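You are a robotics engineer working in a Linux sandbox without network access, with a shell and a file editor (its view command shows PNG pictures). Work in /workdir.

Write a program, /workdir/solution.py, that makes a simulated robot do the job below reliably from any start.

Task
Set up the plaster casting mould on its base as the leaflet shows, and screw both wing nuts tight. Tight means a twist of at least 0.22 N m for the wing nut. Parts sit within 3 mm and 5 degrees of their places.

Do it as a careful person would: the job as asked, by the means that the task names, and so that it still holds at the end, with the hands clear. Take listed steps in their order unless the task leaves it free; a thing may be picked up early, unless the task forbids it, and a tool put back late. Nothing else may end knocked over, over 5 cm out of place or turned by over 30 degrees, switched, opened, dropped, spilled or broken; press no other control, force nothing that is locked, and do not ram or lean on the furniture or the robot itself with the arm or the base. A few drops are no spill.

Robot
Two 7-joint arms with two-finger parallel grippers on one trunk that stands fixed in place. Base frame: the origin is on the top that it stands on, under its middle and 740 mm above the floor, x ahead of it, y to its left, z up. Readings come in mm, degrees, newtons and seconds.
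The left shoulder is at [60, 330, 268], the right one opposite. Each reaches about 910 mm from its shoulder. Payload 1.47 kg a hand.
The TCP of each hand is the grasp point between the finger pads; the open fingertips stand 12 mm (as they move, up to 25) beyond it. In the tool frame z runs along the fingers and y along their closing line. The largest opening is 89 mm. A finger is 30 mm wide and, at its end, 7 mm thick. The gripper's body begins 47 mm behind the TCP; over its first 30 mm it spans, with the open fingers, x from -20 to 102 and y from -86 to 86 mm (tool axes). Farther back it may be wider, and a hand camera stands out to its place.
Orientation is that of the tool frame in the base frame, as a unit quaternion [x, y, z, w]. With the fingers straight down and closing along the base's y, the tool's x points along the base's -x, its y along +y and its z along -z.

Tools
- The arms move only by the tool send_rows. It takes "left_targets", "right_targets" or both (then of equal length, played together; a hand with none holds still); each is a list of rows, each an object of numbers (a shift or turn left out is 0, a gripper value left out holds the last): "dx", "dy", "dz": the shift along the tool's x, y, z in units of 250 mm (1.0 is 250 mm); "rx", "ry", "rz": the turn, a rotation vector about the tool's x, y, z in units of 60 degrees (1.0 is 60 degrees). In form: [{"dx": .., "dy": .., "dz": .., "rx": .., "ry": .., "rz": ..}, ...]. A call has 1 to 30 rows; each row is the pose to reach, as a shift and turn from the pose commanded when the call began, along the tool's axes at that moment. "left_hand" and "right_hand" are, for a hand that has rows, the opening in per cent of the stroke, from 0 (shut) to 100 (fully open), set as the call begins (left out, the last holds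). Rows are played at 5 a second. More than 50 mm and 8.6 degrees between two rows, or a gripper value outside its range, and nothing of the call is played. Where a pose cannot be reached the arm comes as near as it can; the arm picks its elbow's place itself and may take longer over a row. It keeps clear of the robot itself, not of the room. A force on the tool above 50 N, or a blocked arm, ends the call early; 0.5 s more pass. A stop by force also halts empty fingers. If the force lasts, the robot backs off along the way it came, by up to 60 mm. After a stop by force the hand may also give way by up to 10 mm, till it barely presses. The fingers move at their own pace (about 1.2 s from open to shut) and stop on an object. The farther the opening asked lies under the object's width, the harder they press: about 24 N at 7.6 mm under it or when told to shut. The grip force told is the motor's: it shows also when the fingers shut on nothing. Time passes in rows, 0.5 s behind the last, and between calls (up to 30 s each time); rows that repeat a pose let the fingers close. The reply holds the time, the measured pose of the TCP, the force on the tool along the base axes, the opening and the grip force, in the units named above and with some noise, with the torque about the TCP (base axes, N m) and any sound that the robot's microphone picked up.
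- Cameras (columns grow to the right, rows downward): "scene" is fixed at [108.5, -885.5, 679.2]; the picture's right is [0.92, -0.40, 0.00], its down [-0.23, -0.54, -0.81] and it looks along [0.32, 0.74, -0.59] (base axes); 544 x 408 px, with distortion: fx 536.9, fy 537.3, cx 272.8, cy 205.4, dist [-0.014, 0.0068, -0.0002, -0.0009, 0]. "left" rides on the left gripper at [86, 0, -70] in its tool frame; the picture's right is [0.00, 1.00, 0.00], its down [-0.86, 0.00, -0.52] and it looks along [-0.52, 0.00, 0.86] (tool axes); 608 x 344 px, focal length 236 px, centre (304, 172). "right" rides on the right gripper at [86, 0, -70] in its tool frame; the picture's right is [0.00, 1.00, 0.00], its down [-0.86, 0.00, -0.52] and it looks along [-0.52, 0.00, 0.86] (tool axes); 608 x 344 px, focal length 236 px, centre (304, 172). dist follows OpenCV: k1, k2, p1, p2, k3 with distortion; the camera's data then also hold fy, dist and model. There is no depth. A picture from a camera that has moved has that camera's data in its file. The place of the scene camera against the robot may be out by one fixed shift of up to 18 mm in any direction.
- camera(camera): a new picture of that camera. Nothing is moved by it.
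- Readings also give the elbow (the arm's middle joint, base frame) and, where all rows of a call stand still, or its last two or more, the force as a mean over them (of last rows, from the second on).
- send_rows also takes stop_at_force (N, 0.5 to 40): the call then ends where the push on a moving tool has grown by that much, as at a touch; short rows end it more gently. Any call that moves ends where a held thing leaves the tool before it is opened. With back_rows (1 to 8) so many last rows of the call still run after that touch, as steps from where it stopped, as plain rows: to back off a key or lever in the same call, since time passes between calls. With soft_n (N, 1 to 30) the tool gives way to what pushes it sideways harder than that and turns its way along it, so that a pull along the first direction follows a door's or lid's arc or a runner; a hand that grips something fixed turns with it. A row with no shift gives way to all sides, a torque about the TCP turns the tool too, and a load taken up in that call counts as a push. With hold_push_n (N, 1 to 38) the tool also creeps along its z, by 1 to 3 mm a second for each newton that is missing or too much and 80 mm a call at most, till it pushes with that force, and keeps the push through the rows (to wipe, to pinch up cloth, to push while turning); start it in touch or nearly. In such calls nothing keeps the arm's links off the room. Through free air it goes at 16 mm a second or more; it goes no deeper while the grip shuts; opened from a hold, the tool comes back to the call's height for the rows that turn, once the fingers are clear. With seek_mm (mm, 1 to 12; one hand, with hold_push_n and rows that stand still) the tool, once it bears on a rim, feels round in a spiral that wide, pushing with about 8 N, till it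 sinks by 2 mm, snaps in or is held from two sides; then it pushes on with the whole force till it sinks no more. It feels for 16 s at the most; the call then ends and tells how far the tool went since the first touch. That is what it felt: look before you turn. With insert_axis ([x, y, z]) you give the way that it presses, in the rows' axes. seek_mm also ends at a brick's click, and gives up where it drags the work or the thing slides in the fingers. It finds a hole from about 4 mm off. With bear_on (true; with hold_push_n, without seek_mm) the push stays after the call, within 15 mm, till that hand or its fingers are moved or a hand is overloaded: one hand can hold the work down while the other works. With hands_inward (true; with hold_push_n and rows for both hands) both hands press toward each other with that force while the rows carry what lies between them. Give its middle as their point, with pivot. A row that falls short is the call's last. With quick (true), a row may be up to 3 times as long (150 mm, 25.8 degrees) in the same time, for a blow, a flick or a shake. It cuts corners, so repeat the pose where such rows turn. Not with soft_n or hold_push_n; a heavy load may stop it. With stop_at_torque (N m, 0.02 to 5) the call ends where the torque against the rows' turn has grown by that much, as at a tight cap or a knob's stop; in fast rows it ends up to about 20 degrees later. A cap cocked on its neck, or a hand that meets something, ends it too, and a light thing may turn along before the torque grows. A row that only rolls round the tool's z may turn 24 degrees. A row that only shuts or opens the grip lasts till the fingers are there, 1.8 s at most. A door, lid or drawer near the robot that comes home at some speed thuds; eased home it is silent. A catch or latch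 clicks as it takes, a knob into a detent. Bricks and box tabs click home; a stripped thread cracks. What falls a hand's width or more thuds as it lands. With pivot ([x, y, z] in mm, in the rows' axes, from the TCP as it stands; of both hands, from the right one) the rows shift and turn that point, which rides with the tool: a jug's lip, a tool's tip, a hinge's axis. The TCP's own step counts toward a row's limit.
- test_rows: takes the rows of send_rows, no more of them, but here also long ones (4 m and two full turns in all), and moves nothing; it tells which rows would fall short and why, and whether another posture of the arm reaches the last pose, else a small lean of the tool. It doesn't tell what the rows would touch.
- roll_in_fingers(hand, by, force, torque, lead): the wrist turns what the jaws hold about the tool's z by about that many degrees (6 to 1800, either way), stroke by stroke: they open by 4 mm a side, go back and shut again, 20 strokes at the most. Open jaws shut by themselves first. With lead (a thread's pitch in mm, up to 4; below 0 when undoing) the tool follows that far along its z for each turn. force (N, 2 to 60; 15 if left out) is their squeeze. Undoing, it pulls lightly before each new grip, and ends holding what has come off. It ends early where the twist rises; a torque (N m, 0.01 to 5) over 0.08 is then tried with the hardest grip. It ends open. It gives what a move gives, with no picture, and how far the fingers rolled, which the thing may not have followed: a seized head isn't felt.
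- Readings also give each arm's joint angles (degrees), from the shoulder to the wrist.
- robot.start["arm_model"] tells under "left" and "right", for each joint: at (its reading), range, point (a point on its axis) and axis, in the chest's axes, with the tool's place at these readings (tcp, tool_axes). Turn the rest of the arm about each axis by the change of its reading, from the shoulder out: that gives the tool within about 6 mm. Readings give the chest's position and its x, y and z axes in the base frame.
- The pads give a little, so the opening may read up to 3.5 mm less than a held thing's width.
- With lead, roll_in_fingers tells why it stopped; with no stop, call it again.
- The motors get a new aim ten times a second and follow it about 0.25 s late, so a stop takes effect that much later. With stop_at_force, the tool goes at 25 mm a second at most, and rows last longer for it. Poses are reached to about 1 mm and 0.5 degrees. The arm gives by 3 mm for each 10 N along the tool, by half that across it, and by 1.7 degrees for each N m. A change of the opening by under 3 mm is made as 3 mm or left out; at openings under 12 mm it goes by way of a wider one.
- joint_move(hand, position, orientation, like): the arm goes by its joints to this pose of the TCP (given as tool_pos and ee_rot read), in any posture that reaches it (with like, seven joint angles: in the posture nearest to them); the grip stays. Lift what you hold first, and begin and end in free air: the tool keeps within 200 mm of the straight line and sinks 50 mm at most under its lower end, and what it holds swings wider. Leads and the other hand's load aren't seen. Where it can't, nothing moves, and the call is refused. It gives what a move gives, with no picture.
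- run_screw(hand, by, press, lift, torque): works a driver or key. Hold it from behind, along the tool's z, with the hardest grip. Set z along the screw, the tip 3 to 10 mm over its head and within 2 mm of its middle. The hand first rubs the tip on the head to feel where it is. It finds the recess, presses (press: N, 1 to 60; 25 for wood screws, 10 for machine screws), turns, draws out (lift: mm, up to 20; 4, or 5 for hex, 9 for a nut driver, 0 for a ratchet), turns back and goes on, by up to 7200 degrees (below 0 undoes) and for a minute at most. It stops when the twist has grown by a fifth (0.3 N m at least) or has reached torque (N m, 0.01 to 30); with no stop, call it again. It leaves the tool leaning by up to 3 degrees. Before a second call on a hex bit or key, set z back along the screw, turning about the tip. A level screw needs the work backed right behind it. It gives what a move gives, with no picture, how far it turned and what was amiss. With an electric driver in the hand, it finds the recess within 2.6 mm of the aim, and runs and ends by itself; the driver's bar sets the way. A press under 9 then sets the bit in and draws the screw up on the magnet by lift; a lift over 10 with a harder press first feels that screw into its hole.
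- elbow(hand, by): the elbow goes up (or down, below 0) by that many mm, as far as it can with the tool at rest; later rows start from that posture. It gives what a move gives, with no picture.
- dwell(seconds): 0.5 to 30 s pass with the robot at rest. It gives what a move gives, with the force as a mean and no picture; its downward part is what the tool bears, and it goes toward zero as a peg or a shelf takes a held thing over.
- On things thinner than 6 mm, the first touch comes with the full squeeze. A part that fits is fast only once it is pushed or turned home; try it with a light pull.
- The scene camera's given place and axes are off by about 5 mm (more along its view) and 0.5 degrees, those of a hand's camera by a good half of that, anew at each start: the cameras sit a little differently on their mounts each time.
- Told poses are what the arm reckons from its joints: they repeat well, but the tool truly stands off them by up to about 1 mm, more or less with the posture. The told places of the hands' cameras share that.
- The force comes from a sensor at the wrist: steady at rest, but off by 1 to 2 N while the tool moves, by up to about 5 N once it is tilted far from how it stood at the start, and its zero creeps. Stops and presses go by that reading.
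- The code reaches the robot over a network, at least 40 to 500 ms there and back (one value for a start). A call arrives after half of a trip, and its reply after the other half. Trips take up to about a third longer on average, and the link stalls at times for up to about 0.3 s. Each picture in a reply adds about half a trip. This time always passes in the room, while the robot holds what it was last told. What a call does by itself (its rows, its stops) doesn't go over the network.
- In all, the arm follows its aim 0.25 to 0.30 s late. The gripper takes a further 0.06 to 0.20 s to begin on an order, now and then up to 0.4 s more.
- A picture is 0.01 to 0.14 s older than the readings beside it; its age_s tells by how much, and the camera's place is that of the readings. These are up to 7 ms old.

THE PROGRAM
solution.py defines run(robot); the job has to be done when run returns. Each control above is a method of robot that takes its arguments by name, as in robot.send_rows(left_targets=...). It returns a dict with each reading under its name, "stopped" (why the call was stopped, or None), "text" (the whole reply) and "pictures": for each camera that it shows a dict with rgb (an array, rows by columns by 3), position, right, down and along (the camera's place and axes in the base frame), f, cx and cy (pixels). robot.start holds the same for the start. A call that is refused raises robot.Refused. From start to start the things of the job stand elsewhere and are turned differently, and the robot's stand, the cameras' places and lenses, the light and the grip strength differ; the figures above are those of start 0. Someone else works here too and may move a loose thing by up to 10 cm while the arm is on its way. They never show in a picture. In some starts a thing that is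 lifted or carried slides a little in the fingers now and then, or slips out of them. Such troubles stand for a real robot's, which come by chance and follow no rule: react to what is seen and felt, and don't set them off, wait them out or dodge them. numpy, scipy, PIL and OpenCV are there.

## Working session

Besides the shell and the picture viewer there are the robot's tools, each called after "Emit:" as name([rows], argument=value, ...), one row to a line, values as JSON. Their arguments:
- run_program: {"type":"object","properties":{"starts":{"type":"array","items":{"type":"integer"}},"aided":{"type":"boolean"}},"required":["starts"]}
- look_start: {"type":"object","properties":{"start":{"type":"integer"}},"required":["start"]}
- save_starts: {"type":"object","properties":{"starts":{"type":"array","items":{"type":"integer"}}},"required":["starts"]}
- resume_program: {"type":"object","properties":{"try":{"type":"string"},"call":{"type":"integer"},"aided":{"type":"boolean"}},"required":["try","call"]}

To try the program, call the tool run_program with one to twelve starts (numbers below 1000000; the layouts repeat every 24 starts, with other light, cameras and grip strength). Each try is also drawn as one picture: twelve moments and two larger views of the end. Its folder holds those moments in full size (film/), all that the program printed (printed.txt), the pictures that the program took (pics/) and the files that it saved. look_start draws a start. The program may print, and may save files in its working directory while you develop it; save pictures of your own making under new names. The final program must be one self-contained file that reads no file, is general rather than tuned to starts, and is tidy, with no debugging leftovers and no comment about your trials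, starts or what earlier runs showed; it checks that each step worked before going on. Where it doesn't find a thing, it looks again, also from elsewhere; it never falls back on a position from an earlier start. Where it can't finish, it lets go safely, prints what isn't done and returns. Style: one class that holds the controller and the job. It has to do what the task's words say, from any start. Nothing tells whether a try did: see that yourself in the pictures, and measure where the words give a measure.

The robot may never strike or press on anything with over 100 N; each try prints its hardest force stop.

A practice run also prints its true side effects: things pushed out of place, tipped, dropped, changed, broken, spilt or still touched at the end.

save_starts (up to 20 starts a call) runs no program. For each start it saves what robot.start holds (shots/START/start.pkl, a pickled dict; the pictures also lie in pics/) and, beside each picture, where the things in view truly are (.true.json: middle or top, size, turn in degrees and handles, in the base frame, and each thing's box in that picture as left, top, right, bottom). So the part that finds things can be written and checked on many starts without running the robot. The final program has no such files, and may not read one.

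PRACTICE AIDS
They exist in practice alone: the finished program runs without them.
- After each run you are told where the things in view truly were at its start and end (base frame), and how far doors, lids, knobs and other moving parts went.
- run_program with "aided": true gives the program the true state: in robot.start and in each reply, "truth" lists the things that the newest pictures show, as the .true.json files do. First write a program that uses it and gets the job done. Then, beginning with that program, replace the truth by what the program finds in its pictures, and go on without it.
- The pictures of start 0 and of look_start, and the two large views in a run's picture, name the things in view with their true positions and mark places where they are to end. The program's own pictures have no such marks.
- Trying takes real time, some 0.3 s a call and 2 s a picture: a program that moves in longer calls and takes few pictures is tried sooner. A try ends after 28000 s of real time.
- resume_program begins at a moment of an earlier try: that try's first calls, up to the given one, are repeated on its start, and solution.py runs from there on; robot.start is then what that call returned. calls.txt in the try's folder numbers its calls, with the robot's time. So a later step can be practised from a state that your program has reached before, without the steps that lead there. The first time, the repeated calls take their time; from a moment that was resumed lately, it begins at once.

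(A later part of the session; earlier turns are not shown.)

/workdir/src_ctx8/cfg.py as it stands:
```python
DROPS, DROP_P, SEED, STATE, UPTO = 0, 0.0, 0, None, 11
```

```bash
cd /workdir && sed -n 450,902p src/job.py
```

```text
            if poses:
                gives = self.ease(giver, [pose @ way.grip.pose for pose in poses], [[way.grip.width]] * len(poses), part)
                takes = self.ease(taker, [pose @ grip.pose for pose in poses], [[grip.width + 22]] * len(poses), part)
                backs = postures(self.arms[taker], np.array([pose @ grip.pose @ shift(z=-130) for pose in poses]))
                puts = self.put_costs(part, taker, grip, lays)
                costs = gives[2] + takes[2] + backs[1] + grip.cost + puts.min()
                found += [Record(pose=pose, grip=grip, giving=giving, taking=taking, lay=lays[puts.argmin()], cost=cost)
                          for pose, giving, taking, cost in zip(poses, gives[0], backs[0], costs) if np.isfinite(cost)]
        return sorted(found, key=lambda meeting: meeting.cost)

    # ------------------------------------------------------------ taking and putting

    def reach_for(self, way):
        """Shuts the fingers on the part that way, unless it turns out to be elsewhere; tells whether it did."""
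        hand, part, grip = way.hand, way.part, way.grip

        def target(height=None):
            tool = unrolled(part.kind, part.pose) @ grip.pose
            back = Z - tool[2, 1] * tool[:3, 1]
            return tool if height is None else shift(*back * (height - tool[2, 3]) / back[2]) @ tool

        self.tried[hand, grip.name] += 0.3
        if not (self.travel(hand, raised(target()), way.angles) and self.reaches(hand, target())):
            self.tried[hand, grip.name] += 2
            return False
        self.set_gap(hand, way.gap)
        views, planned = [], target()
        for height in (TRAVEL_HEIGHT, max(carry(part.pose, part.kind.shape.corners)[:, 2].max() + 45, planned[2, 3] + 20)):
            if views:
                self.approach(hand, target(height))
            views.append(self.picture(hand))
            self.follow(part, views)
            if apart(FINGER_ENDS, target(), planned) > 15:
                return False
        self.tried[hand, grip.name] += 1
        self.approach(hand, target(self.aim[hand][2, 3]))
        if self.feel(hand, target(), 3.0, 5.0) < 2.0:
            self.set_gap(hand, 0)
            if grip_holds(grip, self.gap(hand)):
                return True
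            self.set_gap(hand, way.gap)
        self.lose(part)
        raise RuntimeError(f"the grip on the {part.kind.name} failed")

    def take(self, way):
        if self.reach_for(way):
            source = unrolled(way.part.kind, way.part.pose)
            slid = (inverse(self.tool(way.hand)) @ source @ way.grip.pose)[:3, 3] * (1, 0, 1)
            self.load = Record(hand=way.hand, part=way.part, grip=way.grip, source=source,
                               held=shift(*slid) @ inverse(way.grip.pose))
            self.rise(way.hand)
        return self.load is not None

    def check_load(self):
        load = self.load
        if load and self.gap(load.hand) < load.grip.width - 5:
            self.load = None
            self.lose(load.part, self.tool(load.hand) @ load.held)
            raise RuntimeError(f"the {load.part.kind.name} slipped out of the fingers")

    def look_at_load(self):
        """Takes a picture and finds in it how the load now sits between the fingers."""
        load = self.load
        view = self.picture(load.hand)
        load.part.pose = locate_held(view, load.part.kind, view.tool @ load.held, load.grip.width)
        self.note("held", load, view)
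        view.slid = apart(FINGER_ENDS, view.tool, load.part.pose @ inverse(load.held)) > 6
        load.held = inverse(view.tool) @ load.part.pose
        view.blockers.append((load.part.kind.shape, load.part.pose))
        return view

    def carry_to(self, goals, sweep=0):
        """Brings the load over the goal that is easiest to reach; tells which that is."""
        load = self.load
        tools = [shift(z=load.part.kind.slack) @ goal @ inverse(load.held) for goal in goals]
        angles, _, costs = self.ease(load.hand, tools, [[load.grip.width + 4]] * len(goals), load.part, sweep)
        for best in np.argsort(costs)[:np.isfinite(costs).sum()]:
            if self.travel(load.hand, raised(tools[best]), angles[best]) and self.reaches(load.hand, tools[best]):
                return best
        raise RuntimeError(f"the {load.part.kind.name} can't be brought to its place")

    def let_go(self):
        """Opens the fingers as far as there is room for them, up to a little more than is needed."""
        load, self.load = self.load, None
        roomy = clearance(hand_shape(load.grip.width + 14), self.tool(load.hand), self.obstacles(load.part)) > 1
        self.set_gap(load.hand, load.grip.width + (14 if roomy else 5))

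    def lay(self, pose, tool):
        """Lowers the hand toward the tool pose till the load rests, in about that pose, and lets go of it."""
        load = self.load
        self.feel(load.hand, shift(z=-4) @ tool, 1.5, 3.0)
        self.let_go()
        load.part.pose = pose
        self.rise(load.hand)

    def set_down(self, goals):
        """Puts the load down in one of the goal poses; chooses anew if it slides in the fingers."""
        load = self.load
        for _ in range(4):
            goal = goals[self.carry_to(goals)]
            for height in (60, 25):
                if self.look_at_load().slid:
                    break
                self.approach(load.hand, shift(z=height) @ goal @ inverse(load.held))
            else:
                return self.lay(goal, goal @ inverse(load.held))
        raise RuntimeError(f"the {load.part.kind.name} keeps sliding in the fingers")

    def put_back(self):
        """Takes the load back the way it came, however it now sits in the fingers."""
        hand, tool = self.load.hand, self.load.source @ self.load.grip.pose
        self.travel(hand, raised(tool), postures(self.arms[hand], tool[None], raised(tool)[None])[0][0])
        tool = raised(self.aim[hand], tool[2, 3])
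        self.feel(hand, shift(z=25) @ tool)
        self.lay(self.load.source, tool)

    def hand_over(self, meetings):
        """Passes the load to the other hand."""
        load, giver, taker = self.load, self.load.hand, other_than(self.load.hand)
        for meeting in meetings[:5]:
            grip = meeting.grip
            if not self.travel(giver, meeting.pose @ inverse(load.held), meeting.giving):
                continue
            self.set_gap(taker, grip.width + 22)
            if not self.swing(taker, meeting.pose @ grip.pose @ shift(z=-130), meeting.taking):
                continue
            self.look_at_load()
            for back in (35, 0):
                self.approach(taker, load.part.pose @ grip.pose @ shift(z=-back))
            self.set_gap(taker, 0)
            if grip_holds(grip, self.gap(taker)):
                self.load = Record(hand=taker, part=load.part, grip=grip, source=meeting.lay, held=inverse(grip.pose))
                self.withdraw(giver, load.grip.width + 16)
                return
            self.withdraw(taker, grip.width + 22)
        raise RuntimeError(f"the {load.part.kind.name} can't be passed to the other hand")

    def withdraw(self, hand, gap):
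        self.set_gap(hand, gap)
        self.move(hand, self.aim[hand] @ shift(z=-130))
        self.park(hand)

    def relay(self, part, goals=(), sweep=0):
        """Lays the part upright on a free spot, where a grip is to be had that brings it to its goals.

        A lying nut is let go leaning, so that it tips onto its hub; other parts are turned over between the hands."""
        kind, source, spots = part.kind, unrolled(part.kind, part.pose), self.free_spots(part)
        self.tried[id(part)] += 1
        later = [(other.kind.shape, other.pose) for other in self.parts
                 if other.seat is not None and KINDS.index(other.kind) > KINDS.index(kind)]
        if clearance(kind.shape, shift(z=12) @ source, later) < -2:
            raise RuntimeError(f"the {kind.name} is out of its place, and other parts hold it down")
        if goals and spots:
            onward = self.ways(part, spots, goals, [grip for grip in kind.grips if grip.cost < 4], sweep, 6)
            spots = [spots[number] for number in sorted({way.source for way in onward})] or spots
        if not spots:
            raise RuntimeError(f"there is no room for the {kind.name}")
        grips = odd_grips(kind, source) + (kind.grips if source[2, 2] > 0.7 else [])
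        rests = ((NUT_LEANING, 0), (NUT_LYING, 14)) if lying_nut(kind, source) else ((np.eye(4), 0),)
        plans = [(way.cost + detour, way, rest) for rest, detour in rests
                 for way in self.ways(part, [source], [spot @ rest for spot in spots], grips)[:1]]
        if plans:
            _, way, rest = min(plans, key=lambda plan: plan[0])
            if self.take(way):
                self.set_down([spot @ rest for spot in spots])
                if rest is NUT_LEANING:
                    part.pose = part.pose @ inverse(rest) @ shift(y=6)
            return
        for way in self.takes(part, [source], grips)[:12] if kind is not WING_NUT else ():
            meetings = self.meetings(way, spots)
            if meetings:
                if self.take(way):
                    self.hand_over(meetings)
                    self.set_down(spots)
                return
        self.lose(part)
        raise RuntimeError(f"no grip on the {kind.name} is within reach")

    def fetch(self, kind, seat, sweep=0):
        """Takes up a loose part of that kind, with a grip that can bring it to the seat."""
        loose = [part for part in self.parts if part.kind is kind and part.seat is None]
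        if all(part.pose is None for part in loose):
            self.search(loose[0])
        loose = [part for part in loose if part.pose is not None]
        for _ in range(10):
            goals = variants(kind, self.base.pose @ seat)
            ways = [way for part in loose if part.pose[2, 2] > 0.7 for way in self.ways(part, [part.pose], goals, kind.grips, sweep)]
            if not ways:
                self.relay(min(loose, key=lambda part: self.tried[id(part)]), goals, sweep)
            elif self.take(min(ways, key=lambda way: way.cost)):
                return
        raise RuntimeError(f"no grip brings the {kind.name} to its place")

    def press_home(self, above, wide):
        """Lowers the load to above(0), keeping wide at first; tells how far above its seat it ends."""
        hand, kind = self.load.hand, self.load.part.kind

        def short():
            return self.tool(hand)[2, 3] - above(0)[2, 3]

        if not wide or self.feel(hand, above(8, wide), 2.0, 5.0) < 2:
            if wide:
                self.move(hand, above(8))
            self.feel(hand, above(-1.5), 2.0, 5.0)
        self.note("peck", self.load, short())
        down = (-self.aim[hand][2, :3]).tolist()
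        for seeking in ({}, {"seek_mm": 4.0}):
            if kind.bored and short() > kind.entry - 5:
                self.play(hand, [np.zeros(6)] * 4, hold_push_n=5.0, insert_axis=down, **seeking)
                self.note("seek", self.load, short())
        if kind.slack < short() < kind.entry - (5 if kind.bored else 8):
            self.feel(hand, shift(z=-short() - 4) @ self.aim[hand], 2.0, 12.0)
            self.note("firm", self.load, short())
        if kind.slack < short() < min(kind.entry - 8, 10):
            circle = [[1.3 * np.cos(angle), 1.3 * np.sin(angle), 0, 0, 0, 0] for angle in np.arange(12) * np.pi / 4]
            self.play(hand, circle + [np.zeros(6)] * 2, hold_push_n=5.0, insert_axis=down)
            self.note("wiggle", self.load, short())
        return short()

    def insert(self, seat, sweep=0):
        """Lowers the load into its seat on the base, feeling around where it doesn't go in at once; tells its seat."""
        load, kind = self.load, self.load.part.kind
        outward = turn(Z, np.degrees(np.arctan2(seat[1, 3], seat[0, 3])) if seat[:2, 3].any() else 90)
        wide = kind.wide * seat[:2, 3].any()

        def above(height, out=0.0, peck=(0, 0)):
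            offset = carry(outward, (kind.peck * peck[0] + out, kind.peck * peck[1], height))
            return self.base.pose @ shift(*offset) @ seat @ inverse(load.held)

        def watch():
            views[1:] = [self.look_at_load()]
            before = self.base.pose
            self.follow(self.base, views)
            return apart(BASE, self.base.pose, before) < 12 and not views[-1].slid

        for _ in range(4):
            seat, views = variants(kind, seat)[self.carry_to(variants(kind, self.base.pose @ seat), sweep)], []
            if not watch():
                continue
            self.approach(load.hand, above(max(kind.entry + 12, 32)))
            for peck in PECKS[:5 if kind.bored else None]:
                if not watch():
                    break
                self.approach(load.hand, above(kind.entry + 3, wide, peck))
                short = self.press_home(partial(above, peck=peck), wide)
                if short <= kind.slack:
                    if kind.shape is MOULD:
                        self.move(load.hand, shift(*1.5 * (self.base.pose @ outward)[:3, 0]) @ self.aim[load.hand])
                    return seat
                self.move(load.hand, shift(z=kind.entry + 8 - short) @ self.aim[load.hand])
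                views.clear()
            else:
                break
        raise RuntimeError(f"the {kind.name} doesn't go into its place")

    def stand_back(self, hand):
        """Draws the hand up from the base and sees where that now is; gives the views."""
        self.move(hand, shift(z=55) @ self.aim[hand])
        views = [self.picture(hand)]
        self.follow(self.base, views)
        return views

    def confirm(self, hand, part, seat):
        """Makes sure that the part just let go is in its seat."""
        part.pose = self.base.pose @ seat
        kind, views = part.kind, self.stand_back(hand)
        wanted, free = self.base.pose @ seat, 0.1 if kind.bored else 1.0
        ranges = span(6, 1) * free, span(3, 1) * free, np.arange(0, 9, 2), [0], [0], [0]
        pose, sharp = locate(views, kind, wanted, level_frame(kind, wanted), ranges, (3 * free, 3 * free, 2, 0.5, 1, 1),
                             self.obstacles(part))
        self.note("confirm", part, inverse(wanted) @ pose, sharp)
        off = carry(pose, kind.shape.corners) - carry(wanted, kind.shape.corners)
        if sharp < 0.2 or length(off * (0.7, 0.7, 1)).max() > 3.5:
            self.lose(part, wanted)
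            raise RuntimeError(f"the {kind.name} doesn't seem to sit in its place")
        part.seat, part.pose = seat, wanted

    def place(self, kind, seat):
        self.fetch(kind, seat)
        load = self.load
        seat = self.insert(seat)
        self.let_go()
        self.confirm(load.hand, load.part, seat)

    # ------------------------------------------------------------ the wing nuts

    def twist(self, hand):
        """The torque that the hand feels about the upright, as a mean of several readings."""
        readings = []
        for seconds in (1.0, 0.5, 0.5, 0.5):
            self.reading = self.robot.dwell(seconds=seconds)
            readings.append(self.reading[hand + "_wrist_torque"][2])
        self.note("twist", hand, np.array(readings))
        return np.mean(readings)

    def roll(self, hand, degrees, pace=22.5, sink=0.0, **options):
        count = int(np.ceil(abs(degrees) / pace))
        return self.play(hand, np.linspace(0, [0, 0, sink, 0, 0, degrees], count + 1)[1:], **options)

    def roll_back(self, hand, goal):
        """Opens the fingers past the wings and goes half a turn back, to the goal."""
        self.set_gap(hand, PAST_WINGS)
        way = step_of(inverse(self.aim[hand]) @ goal)
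        way[3:] = 0, 0, wrap(heading(self.aim[hand]) - heading(goal) + 180) - 180
        self.play(hand, np.linspace(0, way, 10)[1:])
        if length((self.aim[hand] - self.tool(hand))[:3, 3]) > 1:
            self.aim[hand] = self.tool(hand)
        self.move(hand, goal)

    def run_down(self, hand, start):
        """Turns the nut on in strokes of half a turn, and by small steps once it resists; tells whether it got tight."""
        strokes, wary, idle = 0, 0, self.reading[hand + "_wrist_torque"][2]
        for _ in range(90):
            turned = wrap(heading(start) - heading(self.tool(hand)) - 90) + 90
            if turned > 175:
                strokes, turned = strokes + 1, turned - 180
                self.roll_back(hand, shift(z=max(4 - strokes * PITCH / 2, 0)) @ start @ turn(Z, turned))
                idle = self.reading[hand + "_wrist_torque"][2]
                self.set_gap(hand, 0)
            if not 12 < self.gap(hand) < 24 or strokes > 30:
                break
            if wary:
                twist = self.twist(hand) - idle
                if twist > TIGHT:
                    return True
                wary -= twist < 0.1
                self.roll(hand, np.clip((TIGHT - twist) * 40, 3, 8), 4)
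            elif strokes in (0, 1, 16, 17):
                wary = 7 * (not self.roll(hand, 180 - turned, 12, hold_push_n=4.0, stop_at_torque=0.12))
            else:
                wary = 7 * (not self.roll(hand, 180 - turned, sink=PITCH / 2, stop_at_torque=0.12))
            self.note("stroke", hand)
        return False

    def regrip(self, nut):
        """Grips a nut that is on its stud already, with room to turn it; tells with which hand."""
        for way in self.takes(nut, [nut.pose], WING_NUT.grips):
            angles, _, costs = self.ease(way.hand, [nut.pose @ way.grip.pose], [[way.gap]], nut, SWEEP)
            way.angles = angles[0]
            if np.isfinite(costs[0]) and self.reach_for(way):
                return way.hand
        raise RuntimeError("the wing nut on the stud is out of reach")

    def screw(self, kind, seat):
        nut = self.loose_at(kind, seat)
        if nut:
            hand = self.regrip(nut)
        else:
            self.fetch(kind, seat, SWEEP)
            hand, nut = self.load.hand, self.load.part
            self.insert(seat, SWEEP)
            nut.pose, self.load = self.tool(hand) @ self.load.held, None
            self.update(self.base, shift(*(nut.pose - self.base.pose @ seat)[:2, 3]) @ self.base.pose)
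        stud = shift(*nut.pose[:2, 3], CLAMP_TOP)
        start = stud @ shift(z=1) @ turn(Z, heading(self.aim[hand]) + 180) @ kind.grips[0].pose
        if length(self.aim[hand][:2, 2]) > 0.04:
            self.set_gap(hand, 26)
            self.move(hand, shift(z=4.5) @ start)
            self.set_gap(hand, 0)
        tight = self.run_down(hand, start)
        self.set_gap(hand, PAST_WINGS)
        if not tight:
            self.lose(nut, stud)
            raise RuntimeError("the wing nut doesn't get tight")
        nut.seat = raised(seat, CLAMP_TOP) @ turn(Z, heading(self.tool(hand)) + WING_LAG - heading(self.base.pose))
        self.stand_back(hand)

    # ------------------------------------------------------------ the job

    def read_leaflet(self):
        """The leaflet's steps: what goes where on the base."""
        near = -np.sign(self.base.pose[0, 1])
        ends = [turn(Z, yaw) for yaw in (0, 180)]
        return [(self.place, BLUE, shift(0, -29 * near, BASE_TOP)), (self.place, PINK, shift(0, 29 * near, BASE_TOP)),
                *[(self.place, LONG, shift(0, y, GROOVE_FLOOR)) for y in (0, GROOVE_Y, -GROOVE_Y)],
                *[(self.place, END, end @ shift(-NOTCH_X, 0, BASE_TOP) @ turn(Z, 90)) for end in ends],
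                *[(self.place, BLOCK, end @ shift(-STUD_X, 0, BASE_TOP)) for end in ends],
                *[(self.screw, WING_NUT, end @ shift(-STUD_X, 0, THREAD_TOP)) for end in ends]]

    def undone(self):
        return [(action, kind, seat) for action, kind, seat in self.steps if not any(
            part.kind is kind and part.seat is not None and length((part.seat - seat)[:2, 3]) < 5 for part in self.parts)]

    def loose_at(self, kind, seat):
        """The part of that kind, if any, that has got to the seat without being counted as set there."""
        wanted = self.base.pose @ seat
        for part in self.parts:
            if part.kind is kind and part.seat is None and part.pose is not None:
                if kind is WING_NUT and part.pose[2, 2] > 0.9 and length((part.pose - wanted)[:3, 3] * (1, 1, 0.3)) < 4:
                    return part
                if apart(kind.shape, nearest_variant(kind, part.pose, wanted), wanted) < 3:
                    return part
        return None

    def tidy_up(self):
        """Empties the hands, finds what is lost and takes off the base what has no place where it lies."""
        for hand in HANDS:
            self.rise(hand)
        if self.load:
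            self.put_back()
        for part in [self.base, *self.parts]:
            if part.lost is not None:
                views = self.search(part)
                if self.near_base(part.pose[:3, 3]) and not self.inspect(views):
                    raise RuntimeError("a part has been knocked out of its place")
        kept = []
        for _, kind, seat in self.undone():
            part = self.loose_at(kind, seat)
            kept.append(part)
            if part and kind is not WING_NUT:
                part.seat = nearest_variant(kind, seat, inverse(self.base.pose) @ part.pose)
        for part in self.parts:
            if part.seat is None and part.pose is not None and not any(part is other for other in kept):
                while clearance(WORK_SPACE, self.base.pose, [(part.kind.shape, part.pose)]) < 0 and self.tried[id(part)] < 8:
                    self.relay(part)

    def work_on(self):
        """Does the steps that are left, in their order, and looks the whole over."""
        if not self.steps:
            self.take_stock()
            self.steps = self.read_leaflet()
        self.tidy_up()
        for action, kind, seat in self.undone():
            action(kind, seat)
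            self.tried.clear()
        if not self.inspect(self.look_around(self.base.pose[:3, 3])):
            raise RuntimeError("a part is out of its place")

    def leave(self):
        """Puts back what a hand still holds, and takes both hands clear."""
        with suppress(RuntimeError):
            if self.load:
                self.put_back()
        for hand in HANDS:
            self.park(hand)

    def do_job(self):
        for _ in range(MOST_SETBACKS):
            try:
                self.work_on()
                break
            except (RuntimeError, self.robot.Refused) as setback:
                print("Setback:", setback)
        self.leave()
        missing = [kind.name for _, kind, _ in self.undone()] if self.steps else ["all parts"]
        print("Not set or not tight: " + ", ".join(missing) if missing else "The mould is set up and both wing nuts are tight.")

    def note(self, *what):
        pass


def run(robot):
    MouldSetter(robot).do_job()
```

```bash
cd /workdir && cat src/dev.py src/main.py src/cfg.py build.py sh.sh
```

```text
# ================= development hooks
import pickle as _pk, time as _time, sys as _sys
np.set_printoptions(precision=2, suppress=True, linewidth=200)
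class Tap:
    """records every call and reply"""
    def __init__(s, robot):
        s.r = robot; s.start = robot.start; s.Refused = robot.Refused; s.f = open('log.pkl', 'wb'); s.n = 0; s.truth = robot.start.get('truth')
        s.dump(('start', {}, robot.start))
    def dump(s, rec):
        name, kw, rep = rec
        if isinstance(rep, dict) and rep.get('pictures'):
            rep = dict(rep, pictures={c: dict(p, rgb=cv2.imencode('.png', p['rgb'])[1]) for c, p in rep['pictures'].items()})
        _pk.dump((name, kw, rep), s.f); s.f.flush()
    def __getattr__(s, name):
        def call(**kw):
            try: rep = getattr(s.r, name)(**kw)
            except s.Refused as e:
                print('   REFUSED', name, e); s.dump((name, kw, str(e))); raise
            s.n += 1
            s.dump((name, kw, rep))
            if name == 'camera': s.truth = rep.get('truth')
            odd = [l for l in rep['text'].split('\n') if not l.startswith(('left_', 'right_', 'chest', 't:', 'left joints', 'right joints'))
                   and 'stops so far' not in l and 'changed by as much' not in l and 'grew by the amount' not in l] if name not in ('camera','test_rows') else []
            if odd: print('   #%d t=%s' % (s.n, rep.get('t')), name, [o[:230] for o in odd])
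            return rep
        return call
def _ps(T): return np.r_[T[:3,3],heading(T)].round(1)
def _tilt(T): return np.degrees(np.arccos(np.clip(T[2,2],-1,1)))
class Dev(MouldSetter):
    drops=0; fuse=None; faults=()
    def note(s, what, *a):
        n='#%d'%s.robot.n
        if what=='find':
            part,poses,scores=a
            o=np.argsort(scores)[::-1][:3]
            s.lastfind='%s %s'%(part.kind.name,np.array(scores)[o])
            who=_sys._getframe(2).f_code.co_name
            if who!='follow' or not len(o) or max(scores)<part.kind.sure:
                print(n,'find' if who=='spot' else 'FIND',part.kind.name,'; '.join('%s tilt%.0f %.2f'%(_ps(poses[i]),_tilt(poses[i]),scores[i]) for i in o[:1]),np.array(scores)[o[1:]])
        elif what=='held':
            load,view=a
            print(n,'held',step_of(inverse(view.tool)@load.part.pose@inverse(load.held)).round(1))
        elif what=='follow': print(n,'   follow',_ps(a[0].pose),'%.2f'%a[1],s.lastfind)
        elif what in('peck','firm','wiggle','seek'): print(n,what,'short %.1f'%a[1],s.reading[a[0].hand+'_wrist_force'])
        elif what=='confirm': print(n,'CONFIRM',a[0].kind.name,step_of(a[1]).round(1),'q%.2f'%a[2],'t',s.reading['t'])
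        elif what=='twist': print(n,'twist',a[1])
        elif what=='inspect': print(n,'INSPECT',np.array(a[1]))
        else: print(n,what,_ps(s.tool(a[0])),s.reading[a[0]+'_wrist_force'],s.reading[a[0]+'_wrist_torque'],s.gap(a[0]))
    def take(s,way):
        print('TAKE',way.part.kind.name,way.hand,'grip',step_of(way.grip.pose@DOWN).round(),'gap',way.gap,'cost %.1f'%way.cost,'#%d'%s.robot.n)
        s.fuse=None
        got=MouldSetter.take(s,way)
        if got and s.drops<DROPS and s.rng.random()<DROP_P: s.fuse=s.rng.integers(0,5)
        return got
    def check_load(s):
        if s.load and s.fuse is not None:
            s.fuse-=1
            if s.fuse<0:
                s.fuse=None; s.drops+=1; h=s.load.hand
                print('#%d'%s.robot.n,'INJECTED DROP',s.load.part.kind.name,_ps(s.tool(h)))
                for gap in (s.load.grip.width+6,0): s.reading=s.robot.send_rows(**{h+'_targets':[dict(dx=0)],h+'_hand':float(100*gap/FULL_GAP)})
        MouldSetter.check_load(s)
    def save(s):
        names={id(v):k for k,v in globals().items() if k.isupper() and isinstance(v,Record)}
        L=s.load and {**vars(s.load),'part':[i for i,p in enumerate(s.parts) if p is s.load.part][0]}
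        _pk.dump((s.robot.n,dict(parts=[(p.pose,p.seat,p.lost) for p in [s.base,*s.parts]],misfit=s.misfit,bench=s.bench,camera=s.camera,aim=s.aim,
            parked=s.parked,load=L,fixtures=[(names[id(a)],b) for a,b in s.fixtures])),open('states.pk','ab'))
    def tidy_up(s):
        s.save(); MouldSetter.tidy_up(s)
    def fetch(s,*a):
        s.save(); MouldSetter.fetch(s,*a)
    def inspect(s,v):
        s.save(); return MouldSetter.inspect(s,v)
    def fault(s,name,p):
        hit=name not in s.faults and s.rng.random()<p*FAULT_P
        if hit: s.faults+=(name,); print('#%d'%s.robot.n,'INJECTED',name)
        return hit
    def roll_back(s,hand,goal):
        MouldSetter.roll_back(s,hand,goal)
        if s.fault('loose',0.08): s.lose([p for p in s.parts if p.kind is WING_NUT and p.seat is None and p.pose is not None and p.pose[2,3]>60][0]); raise RuntimeError('injected loose')
    def press_home(s,*a):
        if s.fault('insert',0.15): raise RuntimeError('injected insert')
        return MouldSetter.press_home(s,*a)
    def confirm(s,hand,part,seat):
        if s.fault('confirm',0.15): s.lose(part,s.base.pose@seat); raise RuntimeError('injected confirm')
        return MouldSetter.confirm(s,hand,part,seat)
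    def read_leaflet(s): return MouldSetter.read_leaflet(s)[:UPTO]
    def lose(s,part,pose=None):
        MouldSetter.lose(s,part,pose); print('#%d'%s.robot.n,'LOSE',part.kind.name,None if part.lost is None else _ps(part.lost))
    def hand_over(s,m):
        print('#%d'%s.robot.n,'HANDOVER',len(m),'cost %.1f'%m[0].cost); return MouldSetter.hand_over(s,m)
def run(robot):
    t0=_time.time()
    if STATE:
        d=_pk.load(open('/workdir/data/state_%s.pk'%STATE,'rb'))
        robot.start={**d['start'],**robot.start,'pictures':d['start']['pictures']}
    job = Dev(Tap(robot)); job.rng=np.random.default_rng(int(robot.start['pictures']['scene']['rgb'].sum())%100000+SEED)
    if STATE:
        d=_pk.load(open('/workdir/data/state_%s.pk'%STATE,'rb'))
        for p,(p.pose,p.seat,p.lost) in zip([job.base,*job.parts],d['parts']): pass
        job.misfit,job.bench,job.camera,job.aim,job.parked=(d[k] for k in('misfit','bench','camera','aim','parked'))
        job.fixtures=[(globals()[a],b) for a,b in d['fixtures']]; job.overview=[Record(maps={},**v) for v in d['overview']]
        job.load=d['load'] and Record(**{**d['load'],'part':job.parts[d['load']['part']]}); job.steps=job.read_leaflet()[:UPTO]
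    out=_sys.stdout; _sys.stdout=open('log.txt','w',buffering=1)
    try: job.do_job()
    except Exception:
        import traceback; traceback.print_exc(file=_sys.stdout); print('CRASH',file=out)
    _sys.stdout=out
    L=open('log.txt').read()
    print('END t',job.reading['t'],'real',round(_time.time()-t0),'cpu',round(_time.process_time()),'setbacks',L.count('Setback'),'drops',job.drops,L.strip().split('\n')[-1][:80])
DROPS, DROP_P, FAULT_P, SEED, STATE, UPTO = 0, 0.0, 0.0, 0, None, 11
import sys
parts=['vis','arm','job']+sys.argv[1:]
open('solution.py','w').write(''.join(open(f'src/{p}.py').read() for p in parts))
#!/bin/bash
# compact log
grep -v -E "follow|^#[0-9]+ find|^  File|^    |Traceback" runs/$1/log.txt | grep -v -E "held \[( *-?0\.[0-9 ]?)+\]" | sed -E 's/ +/ /g; s/\[-?[0-9.]+, -?[0-9.]+, -?[0-9.]+\]$//; s/ grip \[/ [/; s/ t [0-9.]+$//' | cut -c1-150 | awk '{ if ($0 ~ /^TAKE/) printf "\n%s", $0; else printf " | %s", $0 } END {print ""}' | sed -E 's/ short//g; s/CONFIRM [a-z ]+/OK/g' | cut -c1-${2:-700}
```

```bash
cd /workdir && grep -n -E "CONFIRM" runs/033_start11[0-6]/log.txt runs/033_start1[25]*/log.txt | grep -E "board" | cut -d: -f3- | cut -c1-110 | sed -E 's/ +/ /g' | head -60; grep -E "twist" runs/033_start1{11,15,53}/log.txt | cut -d: -f2- | head -50
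```

```text
#98 CONFIRM long board [ 2. 0.7 2. 0. -0.9 0.1] q0.60 t 253.5
#164 CONFIRM long board [-0.2 0.1 0.3 0. 0.3 0. ] q0.48 t 284.2
#188 CONFIRM long board [ 1.6 -0.7 0.6 -0.1 0.2 -0.2] q0.49 t 328.4
#213 CONFIRM long board [ 0.4 0.1 0.2 0.1 0.5 -0. ] q0.51 t 371.6
#236 CONFIRM end board [-0.8 0.8 0.4 -0. -0.3 -0.2] q0.61 t 415.4
#269 CONFIRM end board [-0.8 -1.1 0.2 0. -0.4 -0. ] q0.63 t 473.1
#117 CONFIRM long board [ 1.4 -0. 0.6 0. 0.1 -0. ] q0.48 t 278.1
#140 CONFIRM long board [-0.1 -0. 0.2 -0. 0.1 -0.2] q0.49 t 322.4
#165 CONFIRM long board [ 0.4 -0.5 0.9 -0. -0.2 0.2] q0.40 t 371.5
#218 CONFIRM end board [-7.4 -1.1 3.8 0.1 1.7 0.4] q0.50 t 492.2
#97 CONFIRM long board [-3.1 0.2 2.5 -0. 0.6 -0.2] q0.51 t 251.7
#102 CONFIRM long board [ 0.9 -0. 0.3 0. 0.1 -0.2] q0.62 t 217.0
#125 CONFIRM long board [ 1. 0.1 0.6 0. 0.1 -0.1] q0.55 t 259.9
#156 CONFIRM long board [ 2.3 0.1 0.4 0. -0.3 -0. ] q0.55 t 315.3
#179 CONFIRM end board [-0.9 -1.2 0.3 -0. -0.1 -0. ] q0.46 t 358.3
#210 CONFIRM end board [-1. -0.2 0.2 0. -0.1 0.1] q0.56 t 415.9
#101 CONFIRM long board [-0.9 -0.1 0.7 -0. 0.3 0. ] q0.57 t 238.0
#124 CONFIRM long board [-0.2 -0.1 0.9 -0. 0.4 -0.1] q0.50 t 283.1
#148 CONFIRM long board [-0.1 0.3 0.1 -0. 0.1 -0.3] q0.54 t 331.1
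#180 CONFIRM end board [-0.3 -0.3 0.2 -0. -0. 0.3] q0.50 t 398.6
#210 CONFIRM end board [-0.8 -0.5 0.5 -0. -0.1 0.3] q0.61 t 456.7
#202 CONFIRM long board [0.4 0.1 0.6 0. 0.2 0. ] q0.49 t 437.4
#225 CONFIRM long board [ 0.7 -0. 0.8 0. -0.1 0.1] q0.33 t 477.1
#248 CONFIRM long board [-0.2 0.3 0. 0. 0.1 0.3] q0.43 t 518.7
#281 CONFIRM end board [-0. -0.9 -0.5 0. -0. -0.3] q0.55 t 580.2
#308 CONFIRM end board [ 0. 0.8 0.9 0. -0.4 0.2] q0.54 t 632.0
#97 CONFIRM long board [ 1. 0.2 1.2 -0. -0.2 -0.3] q0.49 t 233.4
#123 CONFIRM long board [ 0.8 0.2 0.7 0. 0. -0.2] q0.47 t 283.5
#146 CONFIRM long board [ 1. -0.2 0.6 0. 0.3 0.3] q0.58 t 327.7
#213 CONFIRM end board [ 1.1 0.8 1.1 -0.1 -0.3 0.1] q0.49 t 438.5
#236 CONFIRM end board [ 0.9 -0.3 0.1 -0.1 -0.2 0.1] q0.58 t 479.9
#476 twist [-0.02 -0.04  0.   -0.03]
#481 twist [0.07 0.05 0.07 0.06]
#486 twist [0.12 0.14 0.16 0.13]
#491 twist [0.22 0.19 0.2  0.16]
#496 twist [0.34 0.29 0.25 0.2 ]
#501 twist [0.43 0.3  0.28 0.28]
#506 twist [0.42 0.4  0.31 0.29]
#511 twist [0.43 0.44 0.35 0.34]
#623 twist [-0.01  0.05  0.04  0.05]
#628 twist [0.07 0.07 0.07 0.07]
#633 twist [0.05 0.05 0.05 0.05]
#638 twist [0.04 0.01 0.01 0.02]
#643 twist [ 0.   -0.01  0.   -0.01]
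#648 twist [-0.04 -0.04 -0.06 -0.04]
#653 twist [0.12 0.17 0.06 0.09]
#658 twist [0.26 0.2  0.22 0.23]
#663 twist [0.2  0.27 0.22 0.2 ]
#668 twist [0.36 0.26 0.24 0.3 ]
#673 twist [0.32 0.37 0.31 0.35]
#678 twist [0.24 0.27 0.22 0.3 ]
#683 twist [0.27 0.23 0.3  0.18]
#688 twist [0.36 0.24 0.25 0.2 ]
#693 twist [0.4  0.43 0.33 0.29]
#354 twist [-0.05 -0.02 -0.03 -0.03]
#359 twist [-0.08 -0.07 -0.05 -0.04]
#364 twist [0.06 0.15 0.04 0.08]
#369 twist [0.31 0.25 0.3  0.22]
#374 twist [0.33 0.31 0.2  0.15]
#379 twist [0.4  0.27 0.28 0.24]
#384 twist [0.33 0.28 0.23 0.35]
#389 twist [0.38 0.46 0.37 0.29]
#497 twist [0.09 0.02 0.03 0.  ]
#502 twist [-0.05  0.01 -0.06  0.01]
#507 twist [-0.04 -0.07 -0.08 -0.06]
#512 twist [0.26 0.2  0.11 0.12]
#517 twist [0.43 0.28 0.29 0.32]
#522 twist [0.4  0.35 0.39 0.28]
#384 twist [-0.08 -0.03  0.   -0.06]
#389 twist [ 0.09 -0.01  0.1   0.12]
#394 twist [0.11 0.07 0.23 0.2 ]
#399 twist [0.14 0.16 0.25 0.17]
#404 twist [0.45 0.42 0.33 0.33]
#510 twist [-0.07 -0.06 -0.02 -0.04]
#515 twist [-0.03 -0.09 -0.06 -0.08]
#520 twist [-0.05 -0.08 -0.09 -0.06]
#525 twist [0.26 0.4  0.34 0.21]
#530 twist [0.39 0.26 0.21 0.13]
#535 twist [0.5  0.25 0.19 0.23]
#540 twist [0.36 0.44 0.46 0.24]
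```

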